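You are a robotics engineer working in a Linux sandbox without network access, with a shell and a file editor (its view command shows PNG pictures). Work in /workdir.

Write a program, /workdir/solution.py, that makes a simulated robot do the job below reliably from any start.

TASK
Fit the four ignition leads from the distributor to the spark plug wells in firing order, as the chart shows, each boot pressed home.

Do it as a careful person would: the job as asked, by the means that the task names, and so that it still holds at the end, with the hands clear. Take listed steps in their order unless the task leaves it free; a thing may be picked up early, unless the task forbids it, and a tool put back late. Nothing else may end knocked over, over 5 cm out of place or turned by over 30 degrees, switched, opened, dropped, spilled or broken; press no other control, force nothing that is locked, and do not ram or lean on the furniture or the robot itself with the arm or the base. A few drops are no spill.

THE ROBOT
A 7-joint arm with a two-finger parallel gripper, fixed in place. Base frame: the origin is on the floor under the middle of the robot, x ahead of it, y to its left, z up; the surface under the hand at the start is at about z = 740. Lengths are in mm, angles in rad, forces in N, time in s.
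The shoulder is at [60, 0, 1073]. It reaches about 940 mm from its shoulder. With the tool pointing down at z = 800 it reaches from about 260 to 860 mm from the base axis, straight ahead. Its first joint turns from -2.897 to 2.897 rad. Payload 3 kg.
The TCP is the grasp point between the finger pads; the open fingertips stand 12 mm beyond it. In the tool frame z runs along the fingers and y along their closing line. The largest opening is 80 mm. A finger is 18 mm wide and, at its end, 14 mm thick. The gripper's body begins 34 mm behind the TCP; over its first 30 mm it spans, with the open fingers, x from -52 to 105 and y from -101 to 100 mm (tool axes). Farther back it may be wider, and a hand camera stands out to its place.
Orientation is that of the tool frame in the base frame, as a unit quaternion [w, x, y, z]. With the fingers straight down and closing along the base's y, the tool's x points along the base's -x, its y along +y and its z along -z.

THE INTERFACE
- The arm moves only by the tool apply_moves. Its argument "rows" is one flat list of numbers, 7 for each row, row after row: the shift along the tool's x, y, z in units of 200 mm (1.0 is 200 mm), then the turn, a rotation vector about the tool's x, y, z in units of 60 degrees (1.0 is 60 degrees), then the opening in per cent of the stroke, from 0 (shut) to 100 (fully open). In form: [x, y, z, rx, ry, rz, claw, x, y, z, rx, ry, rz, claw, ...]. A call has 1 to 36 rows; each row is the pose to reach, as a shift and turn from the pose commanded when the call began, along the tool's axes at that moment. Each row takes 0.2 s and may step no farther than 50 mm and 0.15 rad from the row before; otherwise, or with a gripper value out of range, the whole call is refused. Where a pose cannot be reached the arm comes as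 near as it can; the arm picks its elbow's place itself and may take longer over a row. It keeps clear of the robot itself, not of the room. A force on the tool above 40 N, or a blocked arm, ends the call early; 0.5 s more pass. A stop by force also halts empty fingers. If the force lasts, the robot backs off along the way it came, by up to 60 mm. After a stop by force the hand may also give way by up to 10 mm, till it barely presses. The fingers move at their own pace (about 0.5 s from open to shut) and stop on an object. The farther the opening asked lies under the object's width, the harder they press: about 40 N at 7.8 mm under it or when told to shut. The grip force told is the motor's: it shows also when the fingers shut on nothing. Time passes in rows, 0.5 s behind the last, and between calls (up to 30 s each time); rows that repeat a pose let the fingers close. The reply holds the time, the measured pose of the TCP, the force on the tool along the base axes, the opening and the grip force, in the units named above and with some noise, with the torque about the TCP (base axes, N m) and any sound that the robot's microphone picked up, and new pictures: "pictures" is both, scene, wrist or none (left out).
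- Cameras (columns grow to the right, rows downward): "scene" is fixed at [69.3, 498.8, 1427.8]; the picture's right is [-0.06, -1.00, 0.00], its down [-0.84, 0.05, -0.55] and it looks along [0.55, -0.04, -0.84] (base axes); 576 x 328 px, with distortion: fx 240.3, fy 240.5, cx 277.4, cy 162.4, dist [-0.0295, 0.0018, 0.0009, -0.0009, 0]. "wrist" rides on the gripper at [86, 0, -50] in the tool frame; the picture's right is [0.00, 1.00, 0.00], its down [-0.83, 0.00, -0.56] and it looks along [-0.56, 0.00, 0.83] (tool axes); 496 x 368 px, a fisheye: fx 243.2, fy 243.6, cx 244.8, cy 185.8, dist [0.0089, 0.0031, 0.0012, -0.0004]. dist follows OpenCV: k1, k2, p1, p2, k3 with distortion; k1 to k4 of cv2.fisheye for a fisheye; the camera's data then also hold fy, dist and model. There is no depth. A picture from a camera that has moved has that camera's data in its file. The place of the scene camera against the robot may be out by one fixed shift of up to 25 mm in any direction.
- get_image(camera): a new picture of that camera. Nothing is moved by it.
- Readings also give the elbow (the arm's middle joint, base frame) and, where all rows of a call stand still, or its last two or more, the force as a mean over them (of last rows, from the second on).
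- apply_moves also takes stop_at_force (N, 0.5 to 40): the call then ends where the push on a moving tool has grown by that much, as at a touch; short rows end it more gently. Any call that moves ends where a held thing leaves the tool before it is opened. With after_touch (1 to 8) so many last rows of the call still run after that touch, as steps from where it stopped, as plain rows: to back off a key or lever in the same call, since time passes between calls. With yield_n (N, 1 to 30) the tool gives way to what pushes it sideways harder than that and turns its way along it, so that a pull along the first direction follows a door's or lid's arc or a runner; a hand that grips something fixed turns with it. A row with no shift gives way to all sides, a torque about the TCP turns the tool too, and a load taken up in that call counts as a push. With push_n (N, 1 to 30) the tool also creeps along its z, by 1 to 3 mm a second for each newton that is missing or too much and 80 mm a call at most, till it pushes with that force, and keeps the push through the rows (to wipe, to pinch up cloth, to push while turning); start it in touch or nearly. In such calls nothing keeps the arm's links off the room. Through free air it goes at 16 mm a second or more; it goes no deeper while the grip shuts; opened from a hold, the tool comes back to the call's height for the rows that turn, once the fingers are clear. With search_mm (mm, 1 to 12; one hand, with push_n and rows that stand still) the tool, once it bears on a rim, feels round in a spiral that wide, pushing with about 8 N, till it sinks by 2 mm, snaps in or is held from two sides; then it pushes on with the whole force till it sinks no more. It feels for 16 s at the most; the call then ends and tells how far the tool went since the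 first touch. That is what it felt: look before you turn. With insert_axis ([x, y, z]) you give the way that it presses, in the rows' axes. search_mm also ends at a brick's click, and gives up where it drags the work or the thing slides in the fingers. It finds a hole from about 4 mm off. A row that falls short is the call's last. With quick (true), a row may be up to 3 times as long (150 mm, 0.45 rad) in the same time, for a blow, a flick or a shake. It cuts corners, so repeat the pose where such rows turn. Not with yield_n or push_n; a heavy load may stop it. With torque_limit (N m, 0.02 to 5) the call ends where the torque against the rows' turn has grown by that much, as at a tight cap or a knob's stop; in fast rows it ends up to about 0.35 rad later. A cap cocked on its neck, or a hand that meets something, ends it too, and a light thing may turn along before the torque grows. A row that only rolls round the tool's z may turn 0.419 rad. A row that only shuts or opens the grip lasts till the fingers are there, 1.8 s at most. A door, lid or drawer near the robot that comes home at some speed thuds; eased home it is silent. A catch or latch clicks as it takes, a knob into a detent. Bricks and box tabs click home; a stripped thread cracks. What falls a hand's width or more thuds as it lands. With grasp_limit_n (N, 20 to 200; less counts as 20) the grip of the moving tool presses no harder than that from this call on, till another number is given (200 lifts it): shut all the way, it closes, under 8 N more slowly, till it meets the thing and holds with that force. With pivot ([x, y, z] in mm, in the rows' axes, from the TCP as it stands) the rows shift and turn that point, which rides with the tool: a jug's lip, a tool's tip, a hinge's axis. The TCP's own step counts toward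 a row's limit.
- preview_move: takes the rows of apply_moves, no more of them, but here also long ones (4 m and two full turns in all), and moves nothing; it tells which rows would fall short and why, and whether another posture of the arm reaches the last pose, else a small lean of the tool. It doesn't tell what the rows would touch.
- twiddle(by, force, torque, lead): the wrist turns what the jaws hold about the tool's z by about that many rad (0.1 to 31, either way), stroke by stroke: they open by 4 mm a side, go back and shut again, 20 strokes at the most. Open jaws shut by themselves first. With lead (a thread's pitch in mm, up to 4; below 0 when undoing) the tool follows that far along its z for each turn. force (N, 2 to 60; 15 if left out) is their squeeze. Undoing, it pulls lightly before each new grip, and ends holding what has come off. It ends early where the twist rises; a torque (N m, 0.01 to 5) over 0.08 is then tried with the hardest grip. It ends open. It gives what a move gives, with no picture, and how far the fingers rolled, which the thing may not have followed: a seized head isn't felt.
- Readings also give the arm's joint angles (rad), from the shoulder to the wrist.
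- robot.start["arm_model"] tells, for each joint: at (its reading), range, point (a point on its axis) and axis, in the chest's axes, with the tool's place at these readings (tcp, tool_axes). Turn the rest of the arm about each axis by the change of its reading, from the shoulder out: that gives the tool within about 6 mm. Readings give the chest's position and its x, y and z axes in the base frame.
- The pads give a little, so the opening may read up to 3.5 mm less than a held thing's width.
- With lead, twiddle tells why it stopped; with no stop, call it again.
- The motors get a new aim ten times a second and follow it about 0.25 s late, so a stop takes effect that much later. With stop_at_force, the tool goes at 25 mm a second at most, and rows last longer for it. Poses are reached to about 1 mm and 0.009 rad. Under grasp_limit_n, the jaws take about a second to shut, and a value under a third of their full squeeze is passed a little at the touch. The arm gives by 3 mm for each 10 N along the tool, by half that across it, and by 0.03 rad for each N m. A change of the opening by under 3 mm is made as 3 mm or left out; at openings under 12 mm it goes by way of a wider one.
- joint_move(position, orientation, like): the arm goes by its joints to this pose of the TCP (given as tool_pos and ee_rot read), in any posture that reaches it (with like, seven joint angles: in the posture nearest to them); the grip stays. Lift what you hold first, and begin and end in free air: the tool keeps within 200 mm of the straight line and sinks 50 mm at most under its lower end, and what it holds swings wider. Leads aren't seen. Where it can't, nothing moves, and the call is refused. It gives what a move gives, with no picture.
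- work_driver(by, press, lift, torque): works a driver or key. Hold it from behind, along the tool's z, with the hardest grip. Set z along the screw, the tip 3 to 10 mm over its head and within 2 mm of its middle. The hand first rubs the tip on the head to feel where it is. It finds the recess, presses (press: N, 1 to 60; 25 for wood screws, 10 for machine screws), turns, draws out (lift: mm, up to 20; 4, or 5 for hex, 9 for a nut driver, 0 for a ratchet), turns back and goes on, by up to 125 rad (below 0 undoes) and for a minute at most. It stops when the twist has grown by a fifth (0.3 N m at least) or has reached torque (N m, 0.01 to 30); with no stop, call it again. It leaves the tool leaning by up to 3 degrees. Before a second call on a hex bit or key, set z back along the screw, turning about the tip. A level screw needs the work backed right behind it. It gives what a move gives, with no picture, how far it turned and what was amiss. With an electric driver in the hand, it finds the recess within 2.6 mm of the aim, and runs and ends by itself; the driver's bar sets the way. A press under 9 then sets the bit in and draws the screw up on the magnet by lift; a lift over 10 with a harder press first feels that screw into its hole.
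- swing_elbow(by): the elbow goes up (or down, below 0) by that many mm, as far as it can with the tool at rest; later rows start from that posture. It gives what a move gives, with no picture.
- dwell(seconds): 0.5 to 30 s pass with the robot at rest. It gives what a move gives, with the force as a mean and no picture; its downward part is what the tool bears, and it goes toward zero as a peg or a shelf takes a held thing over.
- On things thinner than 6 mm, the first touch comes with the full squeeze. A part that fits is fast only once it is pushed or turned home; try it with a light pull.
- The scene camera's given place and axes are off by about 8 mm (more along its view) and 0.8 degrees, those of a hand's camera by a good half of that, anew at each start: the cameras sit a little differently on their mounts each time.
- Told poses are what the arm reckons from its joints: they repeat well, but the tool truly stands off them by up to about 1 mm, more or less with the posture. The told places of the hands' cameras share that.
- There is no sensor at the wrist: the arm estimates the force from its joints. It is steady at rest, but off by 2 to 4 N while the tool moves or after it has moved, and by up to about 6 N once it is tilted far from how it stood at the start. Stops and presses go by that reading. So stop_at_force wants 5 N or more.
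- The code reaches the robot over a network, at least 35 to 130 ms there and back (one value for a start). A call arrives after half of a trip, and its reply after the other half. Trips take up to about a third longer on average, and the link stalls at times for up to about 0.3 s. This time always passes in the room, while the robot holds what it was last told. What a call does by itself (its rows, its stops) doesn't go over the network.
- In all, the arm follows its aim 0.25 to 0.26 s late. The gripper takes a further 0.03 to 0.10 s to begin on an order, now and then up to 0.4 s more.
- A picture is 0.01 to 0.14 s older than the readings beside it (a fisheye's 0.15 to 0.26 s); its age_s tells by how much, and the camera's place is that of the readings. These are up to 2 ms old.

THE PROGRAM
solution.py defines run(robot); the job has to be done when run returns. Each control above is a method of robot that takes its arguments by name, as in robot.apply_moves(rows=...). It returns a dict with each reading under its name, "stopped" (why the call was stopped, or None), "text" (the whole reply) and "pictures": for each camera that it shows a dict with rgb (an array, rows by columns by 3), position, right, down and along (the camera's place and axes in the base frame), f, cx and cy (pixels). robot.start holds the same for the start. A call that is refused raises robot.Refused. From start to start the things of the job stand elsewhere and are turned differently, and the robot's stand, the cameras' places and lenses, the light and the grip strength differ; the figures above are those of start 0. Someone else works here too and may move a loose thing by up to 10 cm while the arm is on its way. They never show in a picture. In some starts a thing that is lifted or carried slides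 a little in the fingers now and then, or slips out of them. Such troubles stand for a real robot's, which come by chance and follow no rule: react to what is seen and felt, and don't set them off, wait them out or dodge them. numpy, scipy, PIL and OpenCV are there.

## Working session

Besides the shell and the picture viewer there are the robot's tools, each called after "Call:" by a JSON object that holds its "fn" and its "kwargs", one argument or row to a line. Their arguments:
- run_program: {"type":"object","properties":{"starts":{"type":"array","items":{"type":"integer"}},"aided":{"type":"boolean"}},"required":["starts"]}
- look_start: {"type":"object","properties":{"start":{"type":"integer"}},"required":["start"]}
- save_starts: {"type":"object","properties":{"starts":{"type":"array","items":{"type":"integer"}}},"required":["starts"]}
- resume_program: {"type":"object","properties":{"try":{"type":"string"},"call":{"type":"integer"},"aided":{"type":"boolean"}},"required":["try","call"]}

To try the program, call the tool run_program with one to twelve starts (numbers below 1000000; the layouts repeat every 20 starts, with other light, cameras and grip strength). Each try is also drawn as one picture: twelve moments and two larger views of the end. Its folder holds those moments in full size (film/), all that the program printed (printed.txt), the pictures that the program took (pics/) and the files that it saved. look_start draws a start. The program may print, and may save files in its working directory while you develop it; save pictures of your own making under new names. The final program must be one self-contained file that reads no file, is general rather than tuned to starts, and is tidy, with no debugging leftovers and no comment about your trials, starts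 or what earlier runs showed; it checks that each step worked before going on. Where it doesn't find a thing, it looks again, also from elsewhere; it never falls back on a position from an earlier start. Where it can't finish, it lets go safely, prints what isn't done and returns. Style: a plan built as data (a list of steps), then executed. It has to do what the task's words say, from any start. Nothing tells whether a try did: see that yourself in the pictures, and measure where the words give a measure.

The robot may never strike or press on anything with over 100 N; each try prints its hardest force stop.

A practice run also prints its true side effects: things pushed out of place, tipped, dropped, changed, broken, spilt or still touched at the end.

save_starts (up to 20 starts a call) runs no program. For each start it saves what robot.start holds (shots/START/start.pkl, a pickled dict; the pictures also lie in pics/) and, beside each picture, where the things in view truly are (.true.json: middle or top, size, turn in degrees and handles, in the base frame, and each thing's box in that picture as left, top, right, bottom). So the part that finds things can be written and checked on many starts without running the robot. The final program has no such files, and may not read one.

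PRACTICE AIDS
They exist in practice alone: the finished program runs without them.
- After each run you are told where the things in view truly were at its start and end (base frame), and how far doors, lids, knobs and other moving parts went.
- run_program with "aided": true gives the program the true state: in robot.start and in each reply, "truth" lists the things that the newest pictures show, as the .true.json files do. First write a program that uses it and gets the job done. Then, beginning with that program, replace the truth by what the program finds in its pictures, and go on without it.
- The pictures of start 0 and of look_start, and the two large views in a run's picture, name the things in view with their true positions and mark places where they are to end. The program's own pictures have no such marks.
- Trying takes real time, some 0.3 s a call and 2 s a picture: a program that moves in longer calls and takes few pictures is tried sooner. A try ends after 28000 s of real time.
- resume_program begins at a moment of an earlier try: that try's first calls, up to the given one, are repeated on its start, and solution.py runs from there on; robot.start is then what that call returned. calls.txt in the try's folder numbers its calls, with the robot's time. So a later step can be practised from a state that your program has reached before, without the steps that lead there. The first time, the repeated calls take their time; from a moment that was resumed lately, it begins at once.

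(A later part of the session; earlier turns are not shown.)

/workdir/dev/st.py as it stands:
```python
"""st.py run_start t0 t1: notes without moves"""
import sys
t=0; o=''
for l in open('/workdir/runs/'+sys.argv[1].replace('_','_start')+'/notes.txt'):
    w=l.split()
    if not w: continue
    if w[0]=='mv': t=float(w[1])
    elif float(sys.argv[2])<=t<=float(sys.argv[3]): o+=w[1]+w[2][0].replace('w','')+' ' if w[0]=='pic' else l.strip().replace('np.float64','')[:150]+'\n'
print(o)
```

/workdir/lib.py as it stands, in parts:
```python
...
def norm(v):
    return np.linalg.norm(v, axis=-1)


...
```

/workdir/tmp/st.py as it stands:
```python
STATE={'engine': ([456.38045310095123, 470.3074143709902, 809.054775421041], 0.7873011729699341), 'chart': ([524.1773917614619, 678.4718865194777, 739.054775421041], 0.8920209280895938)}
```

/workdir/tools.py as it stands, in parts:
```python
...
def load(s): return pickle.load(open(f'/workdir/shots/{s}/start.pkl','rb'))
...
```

Call:
{"fn": "run_program", "kwargs": {
  "starts": [60,62,66,67,70,73,76,78,77,69,64,68],
  "aided": true
}}

```text
start 60: the program ran to its end; ended at 1395 s after 644 calls; force stops 0; side effects: none; picture: runs/024_start60/film.png
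truly, at the start (base frame, mm): ignition lead middle [193.0, 645.0, 744.0]; spark plug boot middle [80.0, 620.0, 749.0], turned -66.0 degrees; distributor boot middle [105.0, 581.0, 748.0], turned -67.0 degrees; ignition lead middle [165.0, 548.0, 744.0]; spark plug boot middle [55.0, 512.0, 749.0], turned -60.0 degrees; distributor boot middle [83.0, 475.0, 748.0], turned -60.0 degrees; ignition lead middle [439.0, 231.0, 789.0]; spark plug boot middle [376.0, 167.0, 750.0], turned -38.0 degrees; distributor boot middle [416.0, 143.0, 748.0], turned -38.0 degrees; ignition lead middle [591.0, 43.0, 744.0]; spark plug boot middle [476.0, 47.0, 749.0], turned -81.0 degrees; distributor boot middle [490.0, 3.0, 748.0], turned -81.0 degrees
truly, at the end (base frame, mm): ignition lead middle [351.0, 461.0, 924.0]; spark plug boot middle [263.0, 451.0, 813.0], turned -29.0 degrees; distributor boot middle [433.0, 419.0, 846.0], turned -98.0 degrees; ignition lead middle [423.0, 368.0, 916.0]; spark plug boot middle [437.0, 277.0, 813.0], turned 113.0 degrees; distributor boot middle [433.0, 476.0, 846.0], turned 97.0 degrees; ignition lead middle [392.0, 422.0, 915.0]; spark plug boot middle [321.0, 393.0, 813.0], turned -125.0 degrees; distributor boot middle [462.0, 448.0, 846.0], turned -16.0 degrees; ignition lead middle [396.0, 377.0, 900.0]; spark plug boot middle [379.0, 335.0, 813.0], turned 123.0 degrees; distributor boot middle [405.0, 448.0, 846.0], turned 124.0 degrees
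seat the first lead's plug boot: the arm fell short
seat the fourth lead's plug boot: the boot is not home yet
All four leads are fitted.

start 62: the program ran to its end; ended at 980 s after 439 calls; force stops 0; side effects: none; picture: runs/024_start62/film.png
truly, at the start (base frame, mm): ignition lead middle [600.0, 417.0, 744.0]; spark plug boot middle [489.0, 448.0, 749.0], turned -94.0 degrees; distributor boot middle [492.0, 402.0, 748.0], turned -94.0 degrees; ignition lead middle [686.0, 359.0, 744.0]; spark plug boot middle [579.0, 317.0, 749.0], turned -57.0 degrees; distributor boot middle [609.0, 282.0, 748.0], turned -58.0 degrees; ignition lead middle [505.0, -177.0, 751.0]; spark plug boot middle [402.0, -131.0, 749.0], turned -72.0 degrees; distributor boot middle [423.0, -173.0, 748.0], turned -72.0 degrees; ignition lead middle [576.0, -319.0, 744.0]; spark plug boot middle [460.0, -322.0, 749.0], turned -77.0 degrees; distributor boot middle [477.0, -366.0, 748.0], turned -77.0 degrees
truly, at the end (base frame, mm): ignition lead middle [638.0, -7.0, 885.0]; spark plug boot middle [555.0, -31.0, 813.0], turned 69.0 degrees; distributor boot middle [653.0, 30.0, 846.0], turned 70.0 degrees; ignition lead middle [623.0, 88.0, 921.0]; spark plug boot middle [555.0, 133.0, 813.0], turned -94.0 degrees; distributor boot middle [653.0, -10.0, 846.0], turned 14.0 degrees; ignition lead middle [656.0, 12.0, 880.0]; spark plug boot middle [555.0, 51.0, 813.0], turned -63.0 degrees; distributor boot middle [693.0, -10.0, 846.0], turned -2.0 degrees; ignition lead middle [622.0, -58.0, 900.0]; spark plug boot middle [555.0, -113.0, 813.0], turned 68.0 degrees; distributor boot middle [693.0, 30.0, 846.0], turned 53.0 degrees
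All four leads are fitted.

start 66: the program ran to its end; ended at 1076 s after 485 calls; force stops 0; side effects: none; picture: runs/024_start66/film.png
truly, at the start (base frame, mm): ignition lead middle [605.0, 427.0, 744.0]; spark plug boot middle [511.0, 493.0, 749.0], turned -114.0 degrees; distributor boot middle [499.0, 449.0, 748.0], turned -114.0 degrees; ignition lead middle [676.0, 291.0, 744.0]; spark plug boot middle [564.0, 319.0, 749.0], turned -93.0 degrees; distributor boot middle [569.0, 273.0, 748.0], turned -93.0 degrees; ignition lead middle [518.0, -143.0, 752.0]; spark plug boot middle [406.0, -121.0, 749.0], turned -88.0 degrees; distributor boot middle [413.0, -167.0, 748.0], turned -89.0 degrees; ignition lead middle [566.0, -256.0, 744.0]; spark plug boot middle [451.0, -262.0, 749.0], turned -76.0 degrees; distributor boot middle [469.0, -305.0, 748.0], turned -76.0 degrees
truly, at the end (base frame, mm): ignition lead middle [602.0, 17.0, 921.0]; spark plug boot middle [555.0, -63.0, 813.0], turned 67.0 degrees; distributor boot middle [693.0, 80.0, 846.0], turned 52.0 degrees; ignition lead middle [616.0, 78.0, 931.0]; spark plug boot middle [555.0, 101.0, 813.0], turned -84.0 degrees; distributor boot middle [693.0, 40.0, 846.0], turned -4.0 degrees; ignition lead middle [594.0, 113.0, 930.0]; spark plug boot middle [555.0, 183.0, 813.0], turned -106.0 degrees; distributor boot middle [653.0, 40.0, 846.0], turned -4.0 degrees; ignition lead middle [588.0, 50.0, 935.0]; spark plug boot middle [555.0, 19.0, 813.0], turned 67.0 degrees; distributor boot middle [653.0, 80.0, 846.0], turned 74.0 degrees
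All four leads are fitted.

start 67: the program ran to its end; ended at 3564 s after 1622 calls; force stops 0; side effects: none; picture: runs/024_start67/film.png
truly, at the start (base frame, mm): ignition lead middle [176.0, 742.0, 744.0]; spark plug boot middle [87.0, 668.0, 749.0], turned -39.0 degrees; distributor boot middle [127.0, 644.0, 748.0], turned -39.0 degrees; ignition lead middle [209.0, 456.0, 790.0]; spark plug boot middle [119.0, 433.0, 750.0], turned -56.0 degrees; distributor boot middle [150.0, 398.0, 748.0], turned -58.0 degrees; ignition lead middle [484.0, 199.0, 744.0]; spark plug boot middle [400.0, 116.0, 749.0], turned -20.0 degrees; distributor boot middle [445.0, 107.0, 748.0], turned -20.0 degrees; ignition lead middle [677.0, 119.0, 744.0]; spark plug boot middle [567.0, 84.0, 749.0], turned -61.0 degrees; distributor boot middle [595.0, 47.0, 748.0], turned -61.0 degrees
truly, at the end (base frame, mm): ignition lead middle [416.0, 367.0, 922.0]; spark plug boot middle [437.0, 277.0, 813.0], turned 121.0 degrees; distributor boot middle [433.0, 476.0, 846.0], turned 98.0 degrees; ignition lead middle [391.0, 429.0, 903.0]; spark plug boot middle [321.0, 393.0, 813.0], turned -137.0 degrees; distributor boot middle [462.0, 448.0, 846.0], turned -67.0 degrees; ignition lead middle [351.0, 450.0, 928.0]; spark plug boot middle [263.0, 451.0, 813.0], turned -21.0 degrees; distributor boot middle [434.0, 420.0, 846.0], turned 93.0 degrees; ignition lead middle [383.0, 382.0, 936.0]; spark plug boot middle [379.0, 335.0, 813.0], turned 98.0 degrees; distributor boot middle [405.0, 447.0, 846.0], turned 20.0 degrees
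seat the first lead's distributor boot: the boot is not home yet
seat the first lead's distributor boot: something is in the fingers' way
seat the first lead's distributor boot: the boot is not home yet
seat the fourth lead's distributor boot: the boot is not home yet
seat the fourth lead's distributor boot: no loose lead is in sight
seat the fourth lead's distributor boot: no lead comes to lie well
seat the fourth lead's distributor boot: no lead comes to lie well
seat the fourth lead's distributor boot: the distributor boot is no longer where it was
seat the fourth lead's distributor boot: the plug boot is no longer where it was
seat the fourth lead's distributor boot: the plug boot is no longer where it was
seat the fourth lead's distributor boot: something is in the fingers' way
seat the fourth lead's distributor boot: no lead comes to lie well
seat the fourth lead's distributor boot: the boot is not home yet
All four leads are fitted.

start 70: the program ran to its end; ended at 891 s after 388 calls; force stops 0; side effects: none; picture: runs/024_start70/film.png
truly, at the start (base frame, mm): ignition lead middle [196.0, 769.0, 744.0]; spark plug boot middle [125.0, 679.0, 749.0], turned -27.0 degrees; distributor boot middle [169.0, 664.0, 748.0], turned -27.0 degrees; ignition lead middle [203.0, 520.0, 744.0]; spark plug boot middle [115.0, 449.0, 749.0], turned -44.0 degrees; distributor boot middle [152.0, 421.0, 748.0], turned -44.0 degrees; ignition lead middle [529.0, 190.0, 744.0]; spark plug boot middle [421.0, 148.0, 749.0], turned -57.0 degrees; distributor boot middle [452.0, 113.0, 748.0], turned -57.0 degrees; ignition lead middle [675.0, 90.0, 744.0]; spark plug boot middle [561.0, 74.0, 749.0], turned -71.0 degrees; distributor boot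 middle [582.0, 33.0, 748.0], turned -71.0 degrees
truly, at the end (base frame, mm): ignition lead middle [413.0, 474.0, 928.0]; spark plug boot middle [357.0, 429.0, 813.0], turned -56.0 degrees; distributor boot middle [497.0, 483.0, 846.0], turned 15.0 degrees; ignition lead middle [451.0, 400.0, 921.0]; spark plug boot middle [472.0, 313.0, 813.0], turned 106.0 degrees; distributor boot middle [469.0, 511.0, 846.0], turned 91.0 degrees; ignition lead middle [380.0, 484.0, 930.0]; spark plug boot middle [299.0, 486.0, 813.0], turned -51.0 degrees; distributor boot middle [469.0, 455.0, 846.0], turned 75.0 degrees; ignition lead middle [422.0, 416.0, 936.0]; spark plug boot middle [414.0, 371.0, 813.0], turned 112.0 degrees; distributor boot middle [441.0, 483.0, 846.0], turned 111.0 degrees
All four leads are fitted.

start 73: the program ran to its end; ended at 900 s after 390 calls; force stops 0; side effects: none; picture: runs/024_start73/film.png
truly, at the start (base frame, mm): ignition lead middle [548.0, 638.0, 744.0]; spark plug boot middle [447.0, 584.0, 749.0], turned -50.0 degrees; distributor boot middle [481.0, 552.0, 748.0], turned -50.0 degrees; ignition lead middle [530.0, 500.0, 744.0]; spark plug boot middle [424.0, 454.0, 749.0], turned -55.0 degrees; distributor boot middle [456.0, 420.0, 748.0], turned -55.0 degrees; ignition lead middle [532.0, -168.0, 744.0]; spark plug boot middle [449.0, -89.0, 749.0], turned -122.0 degrees; distributor boot middle [430.0, -131.0, 748.0], turned -122.0 degrees; ignition lead middle [549.0, -278.0, 744.0]; spark plug boot middle [469.0, -195.0, 749.0], turned -124.0 degrees; distributor boot middle [448.0, -237.0, 748.0], turned -124.0 degrees
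truly, at the end (base frame, mm): ignition lead middle [574.0, 188.0, 929.0]; spark plug boot middle [505.0, 201.0, 813.0], turned -111.0 degrees; distributor boot middle [643.0, 140.0, 846.0], turned -25.0 degrees; ignition lead middle [567.0, 225.0, 927.0]; spark plug boot middle [505.0, 283.0, 813.0], turned -46.0 degrees; distributor boot middle [603.0, 140.0, 846.0], turned -104.0 degrees; ignition lead middle [542.0, 147.0, 936.0]; spark plug boot middle [505.0, 119.0, 813.0], turned 70.0 degrees; distributor boot middle [603.0, 180.0, 846.0], turned 71.0 degrees; ignition lead middle [557.0, 112.0, 923.0]; spark plug boot middle [505.0, 37.0, 813.0], turned 63.0 degrees; distributor boot middle [643.0, 180.0, 846.0], turned 57.0 degrees
All four leads are fitted.

start 76: the program ran to its end; ended at 1059 s after 479 calls; force stops 0; side effects: none; picture: runs/024_start76/film.png
truly, at the start (base frame, mm): ignition lead middle [88.0, 709.0, 744.0]; spark plug boot middle [-12.0, 652.0, 749.0], turned -49.0 degrees; ignition lead middle [145.0, 546.0, 744.0]; spark plug boot middle [55.0, 475.0, 749.0], turned -41.0 degrees; distributor boot middle [94.0, 450.0, 748.0], turned -41.0 degrees; ignition lead middle [554.0, 313.0, 744.0]; spark plug boot middle [470.0, 234.0, 749.0], turned -35.0 degrees; distributor boot middle [511.0, 213.0, 748.0], turned -35.0 degrees; ignition lead middle [643.0, 226.0, 744.0]; spark plug boot middle [604.0, 117.0, 749.0], turned -8.0 degrees; distributor boot middle [650.0, 117.0, 748.0], turned -8.0 degrees
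truly, at the end (base frame, mm): ignition lead middle [380.0, 403.0, 922.0]; spark plug boot middle [402.0, 313.0, 813.0], turned 113.0 degrees; distributor boot middle [398.0, 511.0, 846.0], turned 98.0 degrees; ignition lead middle [309.0, 480.0, 931.0]; spark plug boot middle [228.0, 486.0, 813.0], turned -40.0 degrees; distributor boot middle [398.0, 455.0, 846.0], turned 84.0 degrees; ignition lead middle [346.0, 453.0, 931.0]; spark plug boot middle [286.0, 428.0, 813.0], turned -30.0 degrees; distributor boot middle [426.0, 483.0, 846.0], turned 56.0 degrees; ignition lead middle [351.0, 417.0, 936.0]; spark plug boot middle [344.0, 371.0, 813.0], turned 110.0 degrees; distributor boot middle [370.0, 483.0, 846.0], turned 110.0 degrees
All four leads are fitted.

start 78: the program ran to its end; ended at 1063 s after 445 calls; force stops 0; side effects: none; picture: runs/024_start78/film.png
truly, at the start (base frame, mm): ignition lead middle [161.0, 723.0, 744.0]; spark plug boot middle [59.0, 669.0, 749.0], turned -51.0 degrees; distributor boot middle [93.0, 637.0, 748.0], turned -51.0 degrees; ignition lead middle [228.0, 694.0, 744.0]; spark plug boot middle [139.0, 621.0, 749.0], turned -39.0 degrees; distributor boot middle [179.0, 597.0, 748.0], turned -39.0 degrees; ignition lead middle [493.0, 286.0, 744.0]; spark plug boot middle [380.0, 265.0, 749.0], turned -45.0 degrees; distributor boot middle [417.0, 237.0, 748.0], turned -45.0 degrees; ignition lead middle [721.0, 201.0, 744.0]; spark plug boot middle [620.0, 144.0, 749.0], turned -49.0 degrees; distributor boot middle [655.0, 114.0, 748.0], turned -49.0 degrees
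truly, at the end (base frame, mm): ignition lead middle [447.0, 472.0, 918.0]; spark plug boot middle [472.0, 383.0, 813.0], turned 77.0 degrees; ignition lead middle [417.0, 542.0, 931.0]; spark plug boot middle [357.0, 499.0, 813.0], turned -63.0 degrees; distributor boot middle [497.0, 554.0, 846.0], turned 22.0 degrees; ignition lead middle [395.0, 571.0, 909.0]; spark plug boot middle [298.0, 557.0, 813.0], turned -22.0 degrees; distributor boot middle [468.0, 525.0, 846.0], turned 88.0 degrees; ignition lead middle [422.0, 492.0, 931.0]; spark plug boot middle [414.0, 441.0, 813.0], turned -37.0 degrees; distributor boot middle [440.0, 553.0, 846.0], turned -50.0 degrees
All four leads are fitted.

start 77: the program ran to its end; ended at 1192 s after 530 calls; force stops 0; side effects: none; picture: runs/024_start77/film.png
truly, at the start (base frame, mm): ignition lead middle [270.0, 697.0, 746.0]; spark plug boot middle [166.0, 761.0, 749.0], turned -111.0 degrees; distributor boot middle [160.0, 672.0, 749.0], turned -93.0 degrees; ignition lead middle [199.0, 612.0, 744.0]; spark plug boot middle [138.0, 514.0, 749.0], turned -22.0 degrees; distributor boot middle [183.0, 504.0, 748.0], turned -21.0 degrees; ignition lead middle [691.0, 201.0, 745.0]; spark plug boot middle [580.0, 169.0, 750.0], turned -63.0 degrees; distributor boot middle [608.0, 131.0, 748.0], turned -62.0 degrees; ignition lead middle [591.0, 196.0, 744.0]; spark plug boot middle [495.0, 132.0, 749.0], turned -45.0 degrees; distributor boot middle [532.0, 104.0, 748.0], turned -46.0 degrees
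truly, at the end (base frame, mm): ignition lead middle [456.0, 382.0, 936.0]; spark plug boot middle [450.0, 335.0, 813.0], turned 101.0 degrees; distributor boot middle [476.0, 447.0, 846.0], turned 102.0 degrees; ignition lead middle [490.0, 366.0, 923.0]; spark plug boot middle [508.0, 277.0, 813.0], turned 112.0 degrees; distributor boot middle [504.0, 476.0, 846.0], turned 104.0 degrees; ignition lead middle [417.0, 448.0, 929.0]; spark plug boot middle [334.0, 451.0, 813.0], turned -18.0 degrees; distributor boot middle [504.0, 419.0, 846.0], turned -86.0 degrees; ignition lead middle [449.0, 433.0, 929.0]; spark plug boot middle [392.0, 393.0, 813.0], turned -60.0 degrees; distributor boot middle [532.0, 448.0, 846.0], turned 13.0 degrees
seat the third lead's plug boot: the fingers did not close on the cable alone
seat the third lead's plug boot: the fingers did not close on the cable alone
seat the third lead's plug boot: the fingers did not close on the cable alone
All four leads are fitted.

start 69: the program ran to its end; ended at 1200 s after 512 calls; force stops 0; side effects: none; picture: runs/024_start69/film.png
truly, at the start (base frame, mm): ignition lead middle [688.0, -27.0, 744.0]; spark plug boot middle [636.0, 76.0, 749.0], turned -142.0 degrees; distributor boot middle [604.0, 43.0, 748.0], turned -142.0 degrees; ignition lead middle [555.0, -109.0, 744.0]; spark plug boot middle [492.0, -27.0, 749.0], turned -149.0 degrees; distributor boot middle [456.0, -57.0, 748.0], turned -148.0 degrees; ignition lead middle [324.0, -474.0, 744.0]; spark plug boot middle [230.0, -403.0, 749.0], turned -101.0 degrees; distributor boot middle [227.0, -449.0, 748.0], turned -101.0 degrees; ignition lead middle [210.0, -561.0, 744.0]; spark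 plug boot middle [104.0, -516.0, 749.0], turned -102.0 degrees; distributor boot middle [101.0, -562.0, 748.0], turned -102.0 degrees
truly, at the end (base frame, mm): ignition lead middle [516.0, -271.0, 930.0]; spark plug boot middle [522.0, -193.0, 813.0], turned -132.0 degrees; distributor boot middle [490.0, -363.0, 846.0], turned 1.0 degrees; ignition lead middle [456.0, -276.0, 880.0]; spark plug boot middle [406.0, -309.0, 813.0], turned -100.0 degrees; distributor boot middle [518.0, -335.0, 846.0], turned -92.0 degrees; ignition lead middle [477.0, -330.0, 909.0]; spark plug boot middle [464.0, -250.0, 815.0], turned -124.0 degrees; distributor boot middle [518.0, -391.0, 846.0], turned 14.0 degrees; ignition lead middle [434.0, -345.0, 918.0]; spark plug boot middle [348.0, -366.0, 813.0], turned 24.0 degrees; distributor boot middle [546.0, -363.0, 846.0], turned 3.0 degrees
All four leads are fitted.

start 64: the program ran to its end; ended at 1051 s after 454 calls; force stops 0; side effects: none; picture: runs/024_start64/film.png
truly, at the start (base frame, mm): ignition lead middle [185.0, 728.0, 744.0]; spark plug boot middle [86.0, 668.0, 749.0], turned -48.0 degrees; distributor boot middle [122.0, 639.0, 748.0], turned -48.0 degrees; ignition lead middle [300.0, 634.0, 744.0]; spark plug boot middle [192.0, 620.0, 749.0], turned -82.0 degrees; distributor boot middle [205.0, 575.0, 748.0], turned -82.0 degrees; ignition lead middle [665.0, 289.0, 744.0]; spark plug boot middle [563.0, 236.0, 749.0], turned -51.0 degrees; distributor boot middle [597.0, 204.0, 748.0], turned -51.0 degrees; ignition lead middle [784.0, 253.0, 744.0]; spark plug boot middle [708.0, 166.0, 749.0], turned -30.0 degrees; distributor boot middle [751.0, 149.0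, 748.0], turned -30.0 degrees
truly, at the end (base frame, mm): ignition lead middle [450.0, 548.0, 931.0]; spark plug boot middle [369.0, 557.0, 814.0], turned -46.0 degrees; distributor boot middle [539.0, 525.0, 846.0], turned 77.0 degrees; ignition lead middle [454.0, 517.0, 895.0]; spark plug boot middle [485.0, 441.0, 813.0], turned -22.0 degrees; distributor boot middle [511.0, 554.0, 846.0], turned -17.0 degrees; ignition lead middle [484.0, 531.0, 932.0]; spark plug boot middle [427.0, 499.0, 813.0], turned -35.0 degrees; distributor boot middle [568.0, 554.0, 846.0], turned 67.0 degrees; ignition lead middle [517.0, 477.0, 921.0]; spark plug boot middle [543.0, 383.0, 813.0], turned 73.0 degrees; distributor boot middle [539.0, 582.0, 846.0], turned 31.0 degrees
All four leads are fitted.

start 68: the program ran to its end; ended at 1018 s after 433 calls; force stops 0; side effects: none; picture: runs/024_start68/film.png
truly, at the start (base frame, mm): ignition lead middle [114.0, 622.0, 744.0]; spark plug boot middle [18.0, 558.0, 749.0], turned -45.0 degrees; distributor boot middle [55.0, 530.0, 748.0], turned -45.0 degrees; ignition lead middle [194.0, 525.0, 744.0]; spark plug boot middle [92.0, 472.0, 749.0], turned -51.0 degrees; distributor boot middle [126.0, 440.0, 748.0], turned -51.0 degrees; ignition lead middle [671.0, 233.0, 744.0]; spark plug boot middle [555.0, 233.0, 749.0], turned -78.0 degrees; distributor boot middle [571.0, 189.0, 748.0], turned -78.0 degrees; ignition lead middle [658.0, 48.0, 744.0]; spark plug boot middle [546.0, 21.0, 749.0], turned -65.0 degrees; distributor boot middle [572.0, -18.0, 748.0], turned -65.0 degrees; firing order chart middle [515.0, 658.0, 873.0], turned -55.0 degrees
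truly, at the end (base frame, mm): ignition lead middle [428.0, 364.0, 923.0]; spark plug boot middle [437.0, 277.0, 813.0], turned 122.0 degrees; distributor boot middle [433.0, 476.0, 846.0], turned -179.0 degrees; ignition lead middle [378.0, 435.0, 929.0]; spark plug boot middle [321.0, 393.0, 813.0], turned -56.0 degrees; distributor boot middle [462.0, 447.0, 846.0], turned 17.0 degrees; ignition lead middle [354.0, 461.0, 923.0]; spark plug boot middle [263.0, 451.0, 813.0], turned -27.0 degrees; distributor boot middle [433.0, 419.0, 846.0], turned -113.0 degrees; ignition lead middle [387.0, 381.0, 935.0]; spark plug boot middle [379.0, 335.0, 813.0], turned 122.0 degrees; distributor boot middle [405.0, 448.0, 846.0], turned 125.0 degrees
All four leads are fitted.
```

```bash
cd /workdir; python dev/s.py 024 60 62 66 67 70 73 76 78 77 69 64 68 | cut -c1-900
```

```text
== 60 All four leads are fitted. 
1P@31 c40a110 !arm fell short THUD prev prev prev prev prev prev prev prev prev prev prev prev prev | 1P.1@88 c84a90 c9a90 c6a40 c15a40 d4 p0 | 1D@322 f c3a50 d2 p1 
2P@418 c4a45 c6a45 d1 p-0 | 2D@528 f c5a50 d4 p0 
3P@628 c4a40 c3a40 d4 p-0 | 3D@737 f c17a50 d4 p-0 
4P@854 studyerr4 c39a90 c1a90 c39a90 c1a90 c12a-70 c147a-70 helderr3 d6 p21 p21 p16 p13 p13 !boot is not home yet | 4P.1@1162 f f freeerr53 c68a30 p-0 | 4D@1266 f c43a-60 d1 p1 | check @1375 | stand @1391
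== 62 All four leads are fitted. 
1P@30 c7a40 c9a40 d2 p-1 | 1D@135 f c3a50 d4 p-0 
2P@244 c4a45 c6a45 d4 p0 | 2D@356 f c5a50 d1 p1 
3P@442 c14a-70 ready0.51 c7a-70 d1 p-1 | 3D@535 f c17a50 d1 p-0 
4P@634 c39a90 c9a90 c4a45 c18a45 d1 p-1 | 4D@844 f c9a50 d5 p-0 SNAG | check @960 | stand @976
== 66 All four leads are fitted. 
1P@32 c7a40 c9a40 d4 p-0 | 1D@140 f c3a50 d1 p0 
2P@227 c4a45 c6a45 d4 p-0 | 2D@345 f c5a50 d2 p1 
3P@437 c39a90 c8a90 c10a45 c5a46 d1 p2 | 3D@653 f c17a50 helderr3 d1 p-2 
4P@759 c49a90 c7a90 c4a40 c12a40 d2 p-0 | 4D@946 f c12a50 d1 p-1 | check @1054 | stand @1072
== 67 All four leads are fitted. refu refu refu refu 
1P@64 c39a90 c10a90 c39a90 c6a90 c9a40 c10a40 helderr3 d11 p-0 | 1D@375 f freeerr46 c1a50 POP c22a50 !boot is not home yet | 1D.1@470 c60a90 ready0.32 !something is in fingers' way | 1D.2@540 c7a40 c10a40 d12 p-0 !boot is not home yet | 1D.3@674 f c8a50 d1 p-0 
2P@765 c18a-70 ready0.59 c12a-70 helderr4 d11 p14 p6 p-1 | 2D@899 f c14a40 d6 p0 
3P@998 c39a90 c8a90 c5a40 c5a40 d4 p8 p-2 | 3D@1211 f c43a50 d1 p0 
4P@1315 c85a90 c5a90 c4a45 c12a45 d2 p-1 | 4D@1497 f c35a40 POP c14a40 !boot is not home yet | 4D.1@1617 c109a110 c18a110 THUD !no loose lead is in sight | 4D.2@1770 c58a-125 c16a-125 c40a110 c9a110 c54a-125 c20a-125 !no lead comes to lie well | 4D.3@2066 c99a-125 c15a-125 c42a-140 c14a-140 studyerr3 c42a-140 c17a-140 !no lead comes to lie well | 4D.4@2380 c70a-140 ready-0.28 !distributor boot is no longer where it was THUD | 4D.5@2439 studyerr3 c42a-125 c8a-125 studyerr4 c42a-140 c12a-140 studyerr3 c40a-110 ready-0.15 !plug boot is no longer where it was | 4D.6@2696 c43a-110 ready-0.36 !plug boot is no longer where it was | 4D.7@2757 c42a-125 ready0.34 !something is in fingers' way | 4D.8@2827 c88a70 c15a70 refu c75a-90 c2a-90 c45a90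 c13a90 !no lead comes to lie well | 4D.9@3127 c45a-110 c3a-110 c45a90 c2a90 c45a-70 c61a-70 d2 p-0 !boot is not home yet | 4D.10@3410 f f c20a40 d4 p-0 | c
== 70 All four leads are fitted. 
1P@30 c7a40 c9a40 d4 p0 | 1D@140 f c2a50 d1 p1 
2P@227 c8a45 c7a46 d4 p-0 | 2D@345 f c8a50 d4 p0 
3P@445 c14a-70 c5a-70 d2 p-0 | 3D@570 f c22a50 d1 p1 
4P@676 c15a-70 c14a-70 d4 p5 p-1 | 4D@780 f c15a60 d1 p0 | check @872 | stand @887
== 73 All four leads are fitted. 
1P@30 c7a40 c9a40 d5 p-0 | 1D@141 f c3a50 d1 p1 
2P@230 c4a45 c6a45 d5 p0 | 2D@344 f c4a50 d1 p-1 
3P@430 c7a45 c9a45 refu d6 p-3 | 3D@559 f c15a50 d4 p-0 
4P@664 c12a-70 c15a-70 helderr6 d6 p-0 | 4D@765 f c19a40 d4 p4 | check @875 | stand @895
== 76 All four leads are fitted. refu refu refu refu 
1P@57 c6a40 c9a40 d4 p-0 | 1D@164 f c2a50 d1 p1 
2P@254 c4a45 c6a45 d1 p0 | 2D@360 f c5a50 d2 p-0 
3P@450 c12a-70 c5a-70 d1 p1 | 3D@548 f c24a50 d1 p-0 
4P@653 c55a90 c2a90 c39a90 c6a90 c5a45 c15a45 refu d1 p1 | 4D@924 f c24a40 d1 p1 | check @1034 | stand @1055
== 78 All four leads are fitted. 
1P@34 c4a45 c12a45 d5 p-0 | 1D@154 f c6a50 helderr6 d6 p8 p0 
2P@266 c28a-70 ready0.54 c24a-70 d4 p-0 | 2D@376 f c12a50 d4 p0 
3P@478 c39a90 c7a90 c4a40 c5a40 d4 p-0 | 3D@683 f c27a60 prev c27a50 d7 d1 p0 
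4P@821 c12a-70 c14a-70 helderr4 d10 p0 | 4D@942 f c13a50 d1 p-1 | check @1042 | stand @1058
== 77 All four leads are fitted. 
1P@31 c7a40 c9a40 d2 p-0 | 1D@134 f c2a50 d2 p2 prev 
2P@224 c4a40 c6a40 d4 p-0 | 2D@343 f c4a50 d1 p1 prev 
3P@433 c84a110 !fingers did not close on cable alone | 3P.1@504 c104a90 !fingers did not close on cable alone | 3P.2@574 c99a-90 !fingers did not close on cable alone | 3P.3@643 c102a-70 c12a-70 THUD c4a45 c3a45 d4 p-0 | 3D@849 f c17a50 d1 p1 prev prev prev 
4P@955 c15a-70 c14a-70 d1 p-1 | 4D@1067 f c13a50 d4 p-0 | check @1171 | stand @1187
== 69 All four leads are fitted. 
1P@31 c39a90 c20a90 c4a45 c22a45 d1 p1 | 1D@227 f c4a50 d4 p-0 
2P@320 c4a45 c6a44 d5 p-0 | 2D@429 f c6a50 d4 p-0 
3P@528 c9a40 c11a40 d2 p0 | 3D@630 f c32a50 d5 p-0 
4P@754 c39a90 c5a90 c4a45 c24a45 d14 p-0 p-3 p2 p2 | 4D@1034 f c58a-60 helderr6 d8 p7 p-8 p-1 | check @1182 | stand @1196
== 64 All four leads are fitted. 
1P@33 c8a45 c22a46 d1 p1 | 1D@130 f c11a40 d1 p0 
2P@212 c23a-70 ready0.59 c28a-70 d5 p-1 | 2D@333 f c39a40 helderr4 d5 d6 p3 p-5 
3P@471 c12a-70 ready0.56 c6a-70 d5 p8 p-2 | 3D@586 f c34a40 d4 p-0 prev prev 
4P@695 c40a110 c9a110 refu refu c4a45 c21a45 d5 p4 p-1 | 4D@926 f c27a40 d1 p1 | check @1032 | stand @1047
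== 68 All four leads are fitted. 
1P@29 c7a40 c9a40 d11 p-0 | 1D@154 f freeerr3 c3a50 helderr4 d4 p0 
2P@257 c4a45 c6a45 d7 p6 p4 p1 | 2D@396 f c14a40 d4 d4 p-0 
3P@522 c4a40 c3a40 refu d5 p-0 | 3D@653 f c39a50 d5 p-0 
4P@772 c19a-70 c20a-70 d4 p7 p4 p-0 | 4D@883 f c13a50 d9 p-0 | check @999 | stand @1014
```

```bash
cd /workdir && grep -h "  wall" runs/024_*/notes.txt | tr -d '[]' | awk '{print $2, int($4*2)/2}' | sort | uniq -c; python - <<'E'
import sys; sys.path.insert(0,'/workdir')
import pickle,numpy as np
for s,xy in ((69,(464,-250)),(64,(369,557))):
    f=open(f'/workdir/runs/024_start{s}/pics.pkl','rb'); out=[]; i=0; last=None
    while True:
        try: d=pickle.load(f)
        except EOFError: break
        for t in d['truth'] or []:
            if 'spark' in t['name'] and np.linalg.norm(np.array(t['centre'][:2])-xy)<4:
                k=(t['centre'][2],t.get('tilt'))
                if k!=last: out.append(f"{i}@{d['t']:.0f}:{k}")
                last=k
        i+=1
    print(s,*out)
E
```

```text
      1 False 4
      1 False 5.5
      1 False 6
     68 True 0
     27 True 0.5
      3 True 1
69 97@930:(849.0, 3) 98@1046:(815.0, 1)
64 58@536:(849.0, 2) 59@595:(814.0, 1)
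```

```bash
cd /workdir && awk '$1=="mv"{t=$2} t>925 && t<1034' runs/024_start69/notes.txt | sed 's/ q \[.*\]//; s/the force on the tool changed by as much as was asked; the commanded pos.//' | grep -v "mv.*stopped in row [0-9]*: *$" | cut -c1-170 | tail -48
```

```text
   mv 929.00 [ 458.3 -246.8  864. ] err [0.74 4.18 0.32] F [-1.  -1.3 -2.8] w 17.80  
   mv 930.20 [ 458.3 -246.8  864. ] err [ 0.44  0.18 -0.28] F [-0.2 -0.8 -3.3] w 17.80  
   pic 97 wrist seat the fourth lead's plug boot
  truth held est-true [ 1.59 -0.03 -1.09] tilt 0.23 3 yaw -116.00
  try [0.17 0.33 5.13]
  try [-1.62 -1.41  5.06]
   mv 940.30 [ 464.5 -239.4  852. ] err [-0.62  0.24  8.16] F [-0.9 -1.1  1.9] w 17.80 stopped in row 23: the force on the tool changed by as much as was asked; the comma
  try [2.49 9.17 4.44]
   mv 943.70 [ 455.  -244.9  852.1] err [ 0.93 -0.18  9.43] F [ 0.2 -1.8  0.5] w 17.80 stopped in row 13: the force on the tool changed by as much as was asked; the comma
  try [-3.49  0.52  5.44]
   mv 946.70 [ 459.6 -247.6  852. ] err [-0.53  0.39  8.66] F [-0.1 -1.9 -2.1] w 17.80 stopped in row 11: the force on the tool changed by as much as was asked; the comma
  try [2.48 0.05 4.97]
   mv 950.50 [ 456.7 -245.9  854.5] err [ 0.09 -0.28  7.3 ] F [ 0.1 -0.6  0.5] w 17.80 stopped in row 16: the force on the tool changed by as much as was asked; the comma
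  try [-11.8  -0.4   5.5]
   mv 953.60 [ 458.7 -247.1  854.7] err [-0.24 -0.21  7.11] F [-0.7 -0.7  0.2] w 17.80 stopped in row 12: the force on the tool changed by as much as was asked; the comma
  try [-11.8  -0.4   5.7]
   mv 957.40 [ 458.  -249.1  852.1] err [-0.24 -0.2   8.56] F [-0.3 -1.6  1. ] w 17.80 stopped in row 15: the force on the tool changed by as much as was asked; the comma
  try [ 1.78 -2.42  4.87]
   mv 960.60 [ 454.1 -244.4  853.3] err [0.25 0.6  8.35] F [-0.8 -1.8  0.4] w 17.80 stopped in row 12: the force on the tool changed by as much as was asked; the commande
  try [-10.    0.8   5.3]
   mv 963.50 [ 460.1 -243.7  851.9] err [-0.93 -0.37  9.14] F [ 0.2 -1.7 -0.3] w 17.80 stopped in row 11: the force on the tool changed by as much as was asked; the comma
  try [-0.45  2.82  5.03]
   mv 967.20 [ 459.1 -247.7  854.7] err [1.17 0.05 7.21] F [-0.2 -0.4 -1.1] w 17.80 stopped in row 15: the force on the tool changed by as much as was asked; the commande
  try [-10.8   0.4   5.8]
   mv 971.10 [ 451.9 -243.9  852.9] err [-0.62  0.16  8.85] F [-0.3 -1.  -0.4] w 17.80 stopped in row 16: the force on the tool changed by as much as was asked; the comma
  try [-10.7  -1.    5.4]
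   mv 976.90 [ 465.3 -237.4  852.2] err [0.15 1.24 3.41] F [0.1 0.5 0.9] w 17.80 stopped in row 25: the force on the tool changed by as much as was asked; the commanded p
  try [ 0.9 12.8 -0.4]
   mv 981.30 [ 460.5 -245.7  852.2] err [ 0.07 -1.01  2.21] F [0.9 0.  4.5] w 17.80  
  try [ 2.58  1.28 -1.49]
  wall True [-0.19  0.32  0.05] [-1.22 -1.43  0.1 ]
   mv 983.80 [ 460.6 -246.7  854.4] err [ 0.2 -0.2 -0.1] F [ 0.7 -1.7  5.7] w 17.80  
   mv 990.80 [ 461.6 -245.8  823.2] err [-2.57 -0.87  9.84] F [ 1.6 -1.1 -1.7] w 17.80 stopped in row 32: the force on the tool changed by as much as was asked; the comma
  press [-1.06 -1.41 -0.04] 6 [ 1.6 -1.1 -1.7]
   mv 998.20 [ 461.8 -245.5  823.1] err [-2.48 -1.13  7.48] F [-1.4 -0.7 23.5] w 17.80  
  press [-1.43 -1.4  -2.52] 6 [-1.4 -0.7 23.5]
   mv 999.00 [ 459.  -246.7  835.3] err [ 0.38  0.14 -4.8 ] F [-2.5 -1.9  6.5] w 17.80  
   mv 1000.80 [ 459.4 -246.6  830.5] err [0.  0.2 0.5] F [ 0.3 -1.5 -0.9] w 23.80  
   mv 1001.60 [ 458.2 -246.8  833. ] err [ 1.78  0.05 -2.28] F [ 0.1 -1.8  1.5] w 23.60  
   mv 1003.00 [ 460.  -246.8  830.7] err [-0.1  0.   0.3] F [ 0.8 -2.6  2.4] w 17.90  
   mv 1009.50 [ 459.3 -246.9  818. ] err [ 0.5 -0.2 11.7] F [-0.1  1.2 -0.1] w 17.80 stopped in row 29: the force on the tool changed by as much as was asked; the command
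  press [ 1.33 -0.45  1.68] 6 [-0.1  1.2 -0.1]
   mv 1011.30 [ 459.8 -247.1  829.7] err [-0.1  0.2  1.1] F [ 0.7 -1.  -0.7] w 23.80  
   mv 1012.10 [ 458.2 -246.8  833. ] err [ 0.58 -0.85 -1.58] F [ 0.7 -1.  -0.4] w 23.80  
   mv 1013.50 [ 458.8 -247.7  831.4] err [-0.2  0.2 -0.1] F [ 1.  -1.2  0.7] w 17.90  
   mv 1020.10 [ 459.6 -246.4  818. ] err [-0.7  0.  11.6] F [ 1.1 -1.   1.3] w 17.90 stopped in row 30: the force on the tool changed by as much as was asked; the command
  press [ 0.7  -0.32  1.78] 7 [ 1.1 -1.   1.3]
   mv 1021.90 [ 458.9 -246.4  829.6] err [0.  0.5 0.5] F [ 1.  -0.8  0. ] w 26.60  
```

```bash
cd /workdir && awk '$1=="mv"{t=$2} t>55 && t<90' runs/024_start60/notes.txt | grep -v "found\|pic" | cut -c1-230 | head -24; echo; grep -B3 -A3 "refused" runs/024_start76/notes.txt | head -30 | cut -c1-200
```

```text
   mv 58.50 [463.  207.7 904.6] err [-0.35  0.64 -0.25] F [1.1 0.5 1.5] w 79.90 q [-0.66  0.48  1.12  2.2  -0.27  1.19  0.67]  
   mv 61.40 [ 385.7  232.5 1114. ] err [-0.66  0.4  -0.39] F [0.9 1.6 0.6] w 79.90 q [-1.48  0.79  2.29  2.41 -0.58  1.36  1.66]  
   mv 63.30 [352.1 208.5 855.8] err [-0.47  0.07 -0.59] F [0.7 1.4 0.7] w 79.90 q [-1.18  0.43  1.6   2.79 -0.9   0.56  1.79]  
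   mv 67.60 [392.2 135.6 855.8] err [-0.74  0.77 -0.29] F [0.6 1.3 0. ] w 79.90 q [-1.41  0.46  1.59  2.79 -0.95  0.58 -0.5 ]  
  truth study est-true [-0.99 -0.53 -1.51] tilt 90.00 89 yaw -38.00
   mv 70.40 [391.5 136.4 855.5] err [ 0.  -0.5 -0.1] F [ 1.   1.1 -0.1] w 36.40 q [-1.41  0.46  1.6   2.79 -0.95  0.58 -0.5 ]  
  move cost 40.36 alpha 110 [20.4  0.   0.4] [157, -104, -53] h7 t[0, -20] -> [157, -104, 305] h7 t[0, 0] q [-1.36  1.07  1.26  2.8  -1.94  0.71  0.66]
   mv 72.80 [378.5 170.8 814.9] err [-0.51  0.18 -0.08] F [ 0.7  0.4 -1.3] w 36.40 q [-1.35  1.04  1.25  2.79 -1.93  0.67  0.68]  
   ready 0.62
   mv 74.40 [378.  171.  814.8] err [0.1 0.2 0. ] F [ 0.6  0.5 -0.9] w 32.30 q [-1.34  1.04  1.25  2.79 -1.94  0.67  0.68]  
   mv 78.00 [385.  178.9 755.8] err [-0.23  0.26 -0.19] F [-0.4 -0.2 -0.7] w 32.30 q [-1.19  1.16  1.06  2.68 -2.15  0.7   0.78]  
   mv 79.50 [384.8 179.2 755.6] err [ 0.1 -0.2  0.3] F [-0.4 -0.5 -0.3] w 11.90 q [-1.19  1.16  1.06  2.68 -2.13  0.7   0.77]  
   mv 83.90 [ 385.   178.9 1114. ] err [  -1.3    0.4 -190.7] F [ 0.1  1.5 -0.9] w 11.80 q [ 1.61  0.2  -1.32  2.42 -2.54 -0.57  2.06]  
  TROUBLE the arm fell short
   mv 85.10 [ 383.7  179.3 1114. ] err [   0.    -1.3 -187.8] F [ 0.1  1.3 -0.7] w 11.80 q [ 1.65  0.19 -1.36  2.42 -2.57 -0.56  2.09]  
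   mv 86.10 [ 383.7  178.  1114. ] err [  -0.    -0.1 -183.4] F [ 0.   1.1 -1. ] w 11.80 q [ 1.73  0.18 -1.44  2.42 -2.57 -0.56  2.09]  
   mv 87.00 [ 383.7  177.9 1114. ] err [  -0.3    0.  -180.9] F [ 0.2  1.7 -1.3] w 11.80 q [ 1.76  0.19 -1.47  2.42 -2.57 -0.57  2.09]  
   mv 88.40 [383.4 177.9 933.1] err [0.1 0.  0. ] F [ 0.1  1.7 -1. ] w 26.70 q [ 1.76  0.19 -1.47  2.42 -2.57 -0.57  2.09]  HEARD thud
preview would fall short: row 1, 2, 3, 4, 5, 6, 7 (row 1: joint 6, 7 at its end (1 is at the shoulder); short by 29.0 mm and 0.0 rad; another posture of the arm reaches the last pose)
preview would fall short: row 1, 2, 3, 4, 5, 6, 7 (row 1: joint 6, 7 at its end (1 is at the shoulder); short by 29.0 mm and 0.0 rad; another posture of the arm reaches the last pose)
preview would fall short: row 1, 2, 3, 4, 5, 6, 7, 8 (row 1: joint 6, 7 at its end (1 is at the shoulder); short by 29.0 mm and 0.0 rad; another posture of the arm reaches the last pose)
preview would fall short: row 1, 2, 3, 4, 5, 6, 7, 8 (row 1: joint 6, 7 at its end (1 is at the shoulder); short by 17.0 mm and 0.0 rad; another posture of the arm reaches the last pose)
preview would fall short: row 3, 4, 5, 6, 7, 8, 9 (row 3: joint 6, 7 at its end (1 is at the shoulder); short by 25.0 mm and 0.035 rad; another posture of the arm reaches the last pose)
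preview would fall short: row 1 (row 1: joint 6, 7 at its end (1 is at the shoulder); short by 148.0 mm and 0.0 rad; another posture of the arm reaches the last pose)

   mv 5.80 [333.7 435.8 956.8] err [ 0.09  0.04 -0.39] F [-0.8 -0.2 -0.8] w 80.10 q [0.95 0.07 0.02 2.29 0.24 0.82 1.24]  
   pic 3 wrist measure the wells and towers
   mv 8.00 [338.4 432.8 917.3] err [-0.68  0.08  0.36] F [-1.2 -1.7 -1.2] w 80.10 q [ 1.75  0.36 -0.78  2.1   0.26  1.09  1.45]  
   refused [ 2.63  0.68 -1.67  1.9   0.34  1.38  1.62]
   mv 12.40 [ 313.9  395.8 1155. ] err [ 1.2  -0.42 -0.6 ] F [-0.6  0.3 -0.6] w 80.10 q [ 1.79 -0.38 -0.69  2.15 -0.25  1.29  1.84]  
   mv 15.10 [ 315.8  433.9 1032.8] err [-0.19 -0.07  0.23] F [-1.3 -2.  -0.3] w 80.10 q [ 2.06  0.15 -1.03  2.03  0.05  1.33  1.74]  
   refused [ 2.63  0.68 -1.67  1.9   0.34  1.38  1.62]
   mv 17.50 [ 298.7  405.2 1155. ] err [ 0.38 -0.26 -0.4 ] F [-0.4  0.2 -1.6] w 80.10 q [ 1.95 -0.42 -0.79  2.15 -0.29  1.31  2.02]  
   refused [ 2.48  0.84 -1.36  2.1   0.57  1.05  1.58]
   mv 19.90 [ 299.6  404.6 1155. ] err [-0.03  0.18 -0.1 ] F [-1.3 -0.5 -0.9] w 80.10 q [ 1.77 -0.36 -0.65  2.15 -0.22  1.29  1.96]  
   mv 22.10 [ 299.5  404.8 1154.4] err [ 0.21 -0.12  0.38] F [-1.9  0.4 -0.1] w 80.10 q [ 1.38 -0.3  -0.3   2.16 -0.09  1.26  1.85]  
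   mv 23.80 [269.1 450.6 947. ] err [-0.01  0.68  0.35] F [ 0.7 -0.6 -1.1] w 80.10 q [ 1.95  0.26 -0.85  2.13  0.23  1.16  1.72]  
   mv 25.00 [277.7 459.4 909.4] err [ 0.02  0.29 -0.27] F [-1.  -4.1 -1.1] w 80.10 q [ 2.19  0.53 -1.08  2.12  0.37  1.1   1.68]  
   refused [ 2.48  0.84 -1.36  2.1   0.57  1.05  1.58]
   mv 31.30 [ 261.3  425.  1155. ] err [-0.27 -0.52  0.1 ] F [-1.2 -0.2 -1.5] w 80.10 q [ 1.16 -0.28 -0.03  2.16 -0.01  1.27  1.93]  
   mv 38.30 [283.1 492.  937.6] err [ 0.1   0.04 -0.1 ] F [-0.2 -1.5  0.4] w 80.10 q [-0.75 -0.62  1.91  2.12  0.31  0.96  1.76]  
   pic 4 wrist measure the wells and towers
--
   mv 865.70 [ 571.3  205.3 1301.2] err [ 0.72 -0.04  0.49] F [-1.9 -0.8 -2.9] w 11.20 q [ 0.34  0.02  0.04  1.45 -0.    1.67  0.06]  
   mv 868.00 [ 470.3  364.7 1306.3] err [-0.29  0.42 -0.32] F [ 1.8 -1.5 -1.6] w 11.20 q [0.51 0.01 0.22 1.45 0.02 1.67 0.04]  
   mv 872.30 [ 317.9  479.6 1316.4] err [ 0.06  0.38 -0.04] F [ 1.6 -0.6 -2.1] w 11.20 q [ 1.61 -0.   -0.53  1.44  0.02  1.68  0.03]  
   refused [-0.87  0.74  2.41  1.91 -0.48  1.8   0.53]
   mv 875.20 [ 282.6  414.2 1299.1] err [-0.13  0.27 -0.64] F [-0.7  1.1 -0.7] w 11.20 q [ 1.61 -0.27 -0.44  1.75 -0.12  1.64  0.13]  
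   mv 877.00 [ 282.8  414.7 1299.4] err [-0.26 -0.17 -0.2 ] F [-0.7  1.  -1.4] w 11.20 q [ 1.61 -0.27 -0.44  1.75 -0.11  1.64  0.13]  
   mv 878.90 [ 273.7  399.6 1299.3] err [-0.15  0.23  0.56] F [0.3 0.  0.5] w 11.20 q [ 0.86 -0.3   0.17  1.8   0.05  1.64 -0.01]  
```

```bash
cd /workdir && python dev/st.py 024_67 300 470 | cut -c1-170 | grep -v "^try"; python dev/st.py 024_67 1490 1617 | cut -c1-170
```

```text
move cost 9.58 alpha 40 [ 6.4  0.  19.8] [50, -83, 490] h157 t[0, 0] -> [44, 7, 19] h157 t[0, -40] q [ 0.79 -0.51 -0.    1.99  0.    1.66 -2.74]
landing [-12.  16.   0.]
40 truth held est-true [-2.45 -1.75  0.48] tilt 0.05 8 yaw 126.00
wall True [-0.13  0.72  0.  ] [1.33 1.91 0.91]
press [-0.41 -0.5  -0.06] 1 [ 0.6 -0.5  0.1]
STEP seat the first lead's distributor boot 0 375.90
41 42 43 44 45 46 found distributor boot [  1.9  65.8 -57.9] [ 0.39 -0.27 -0.88] 0.75
found distributor boot [-35.3  48.6 -11.6] [-0.5  -0.3  -0.81] 0.66
found distributor boot [ 2.1 50.3 -5.6] [ 0.44 -0.38 -0.81] 0.59
found distributor boot [-45.7  54.1 -39.4] [-0.74 -0.68  0.05] 0.56
free [(0.32), (0.45), (0.36), (0.18)] [-43.  37. -24.] False
truth free est-true [-32.    7.2  32. ] tilt 41.97 23 yaw 104.00
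options 0 999 0 999
move cost 1.00 alpha 50 [13.3  0.  13.7] [42, -2, 19] h37 t[0, -50] -> [42, -2, 305] h37 t[0, 0] q [-0.05 -0.5   0.71  2.33  0.34  1.22 -0.96]
47 move cost 22.07 alpha 50 [13.6  0.  13.9] [203, -114, 490] h-24 t[0, 0] -> [283, 68, -58] h-24 t[0, 40] q [ 0.38 -0.51 -0.    1.99  0.    1.66 -0.  ]

STEP seat the fourth lead's distributor boot 0 1497.40
153 154 155 156 157 158 found distributor boot [ 27.  -49.7   4.7] [ 0.27 -0.65 -0.71] 0.73
free [(0.74)] [ 32. -57.  -6.] True
truth free est-true [ 0.37  0.19 -0.88] tilt 43.02 42 yaw -25.00
options 136 50.63 443 0.00
move cost 34.58 alpha 40 [ 6.6  0.  19.2] [-40, -7, 19] h7 t[0, -40] -> [-40, -7, 305] h7 t[0, 0] q [-0.89  0.82  2.13  2.3  -0.68  1.41  0.64]
159 move cost 13.83 alpha 40 [ 7.2  0.  19.3] [-193, -172, 490] h40 t[0, 0] -> [-287, -60, -53] h40 t[0, 50] q [ 1.49 -0.51 -0.    1.99  0.    1.66 -0.  ]
```

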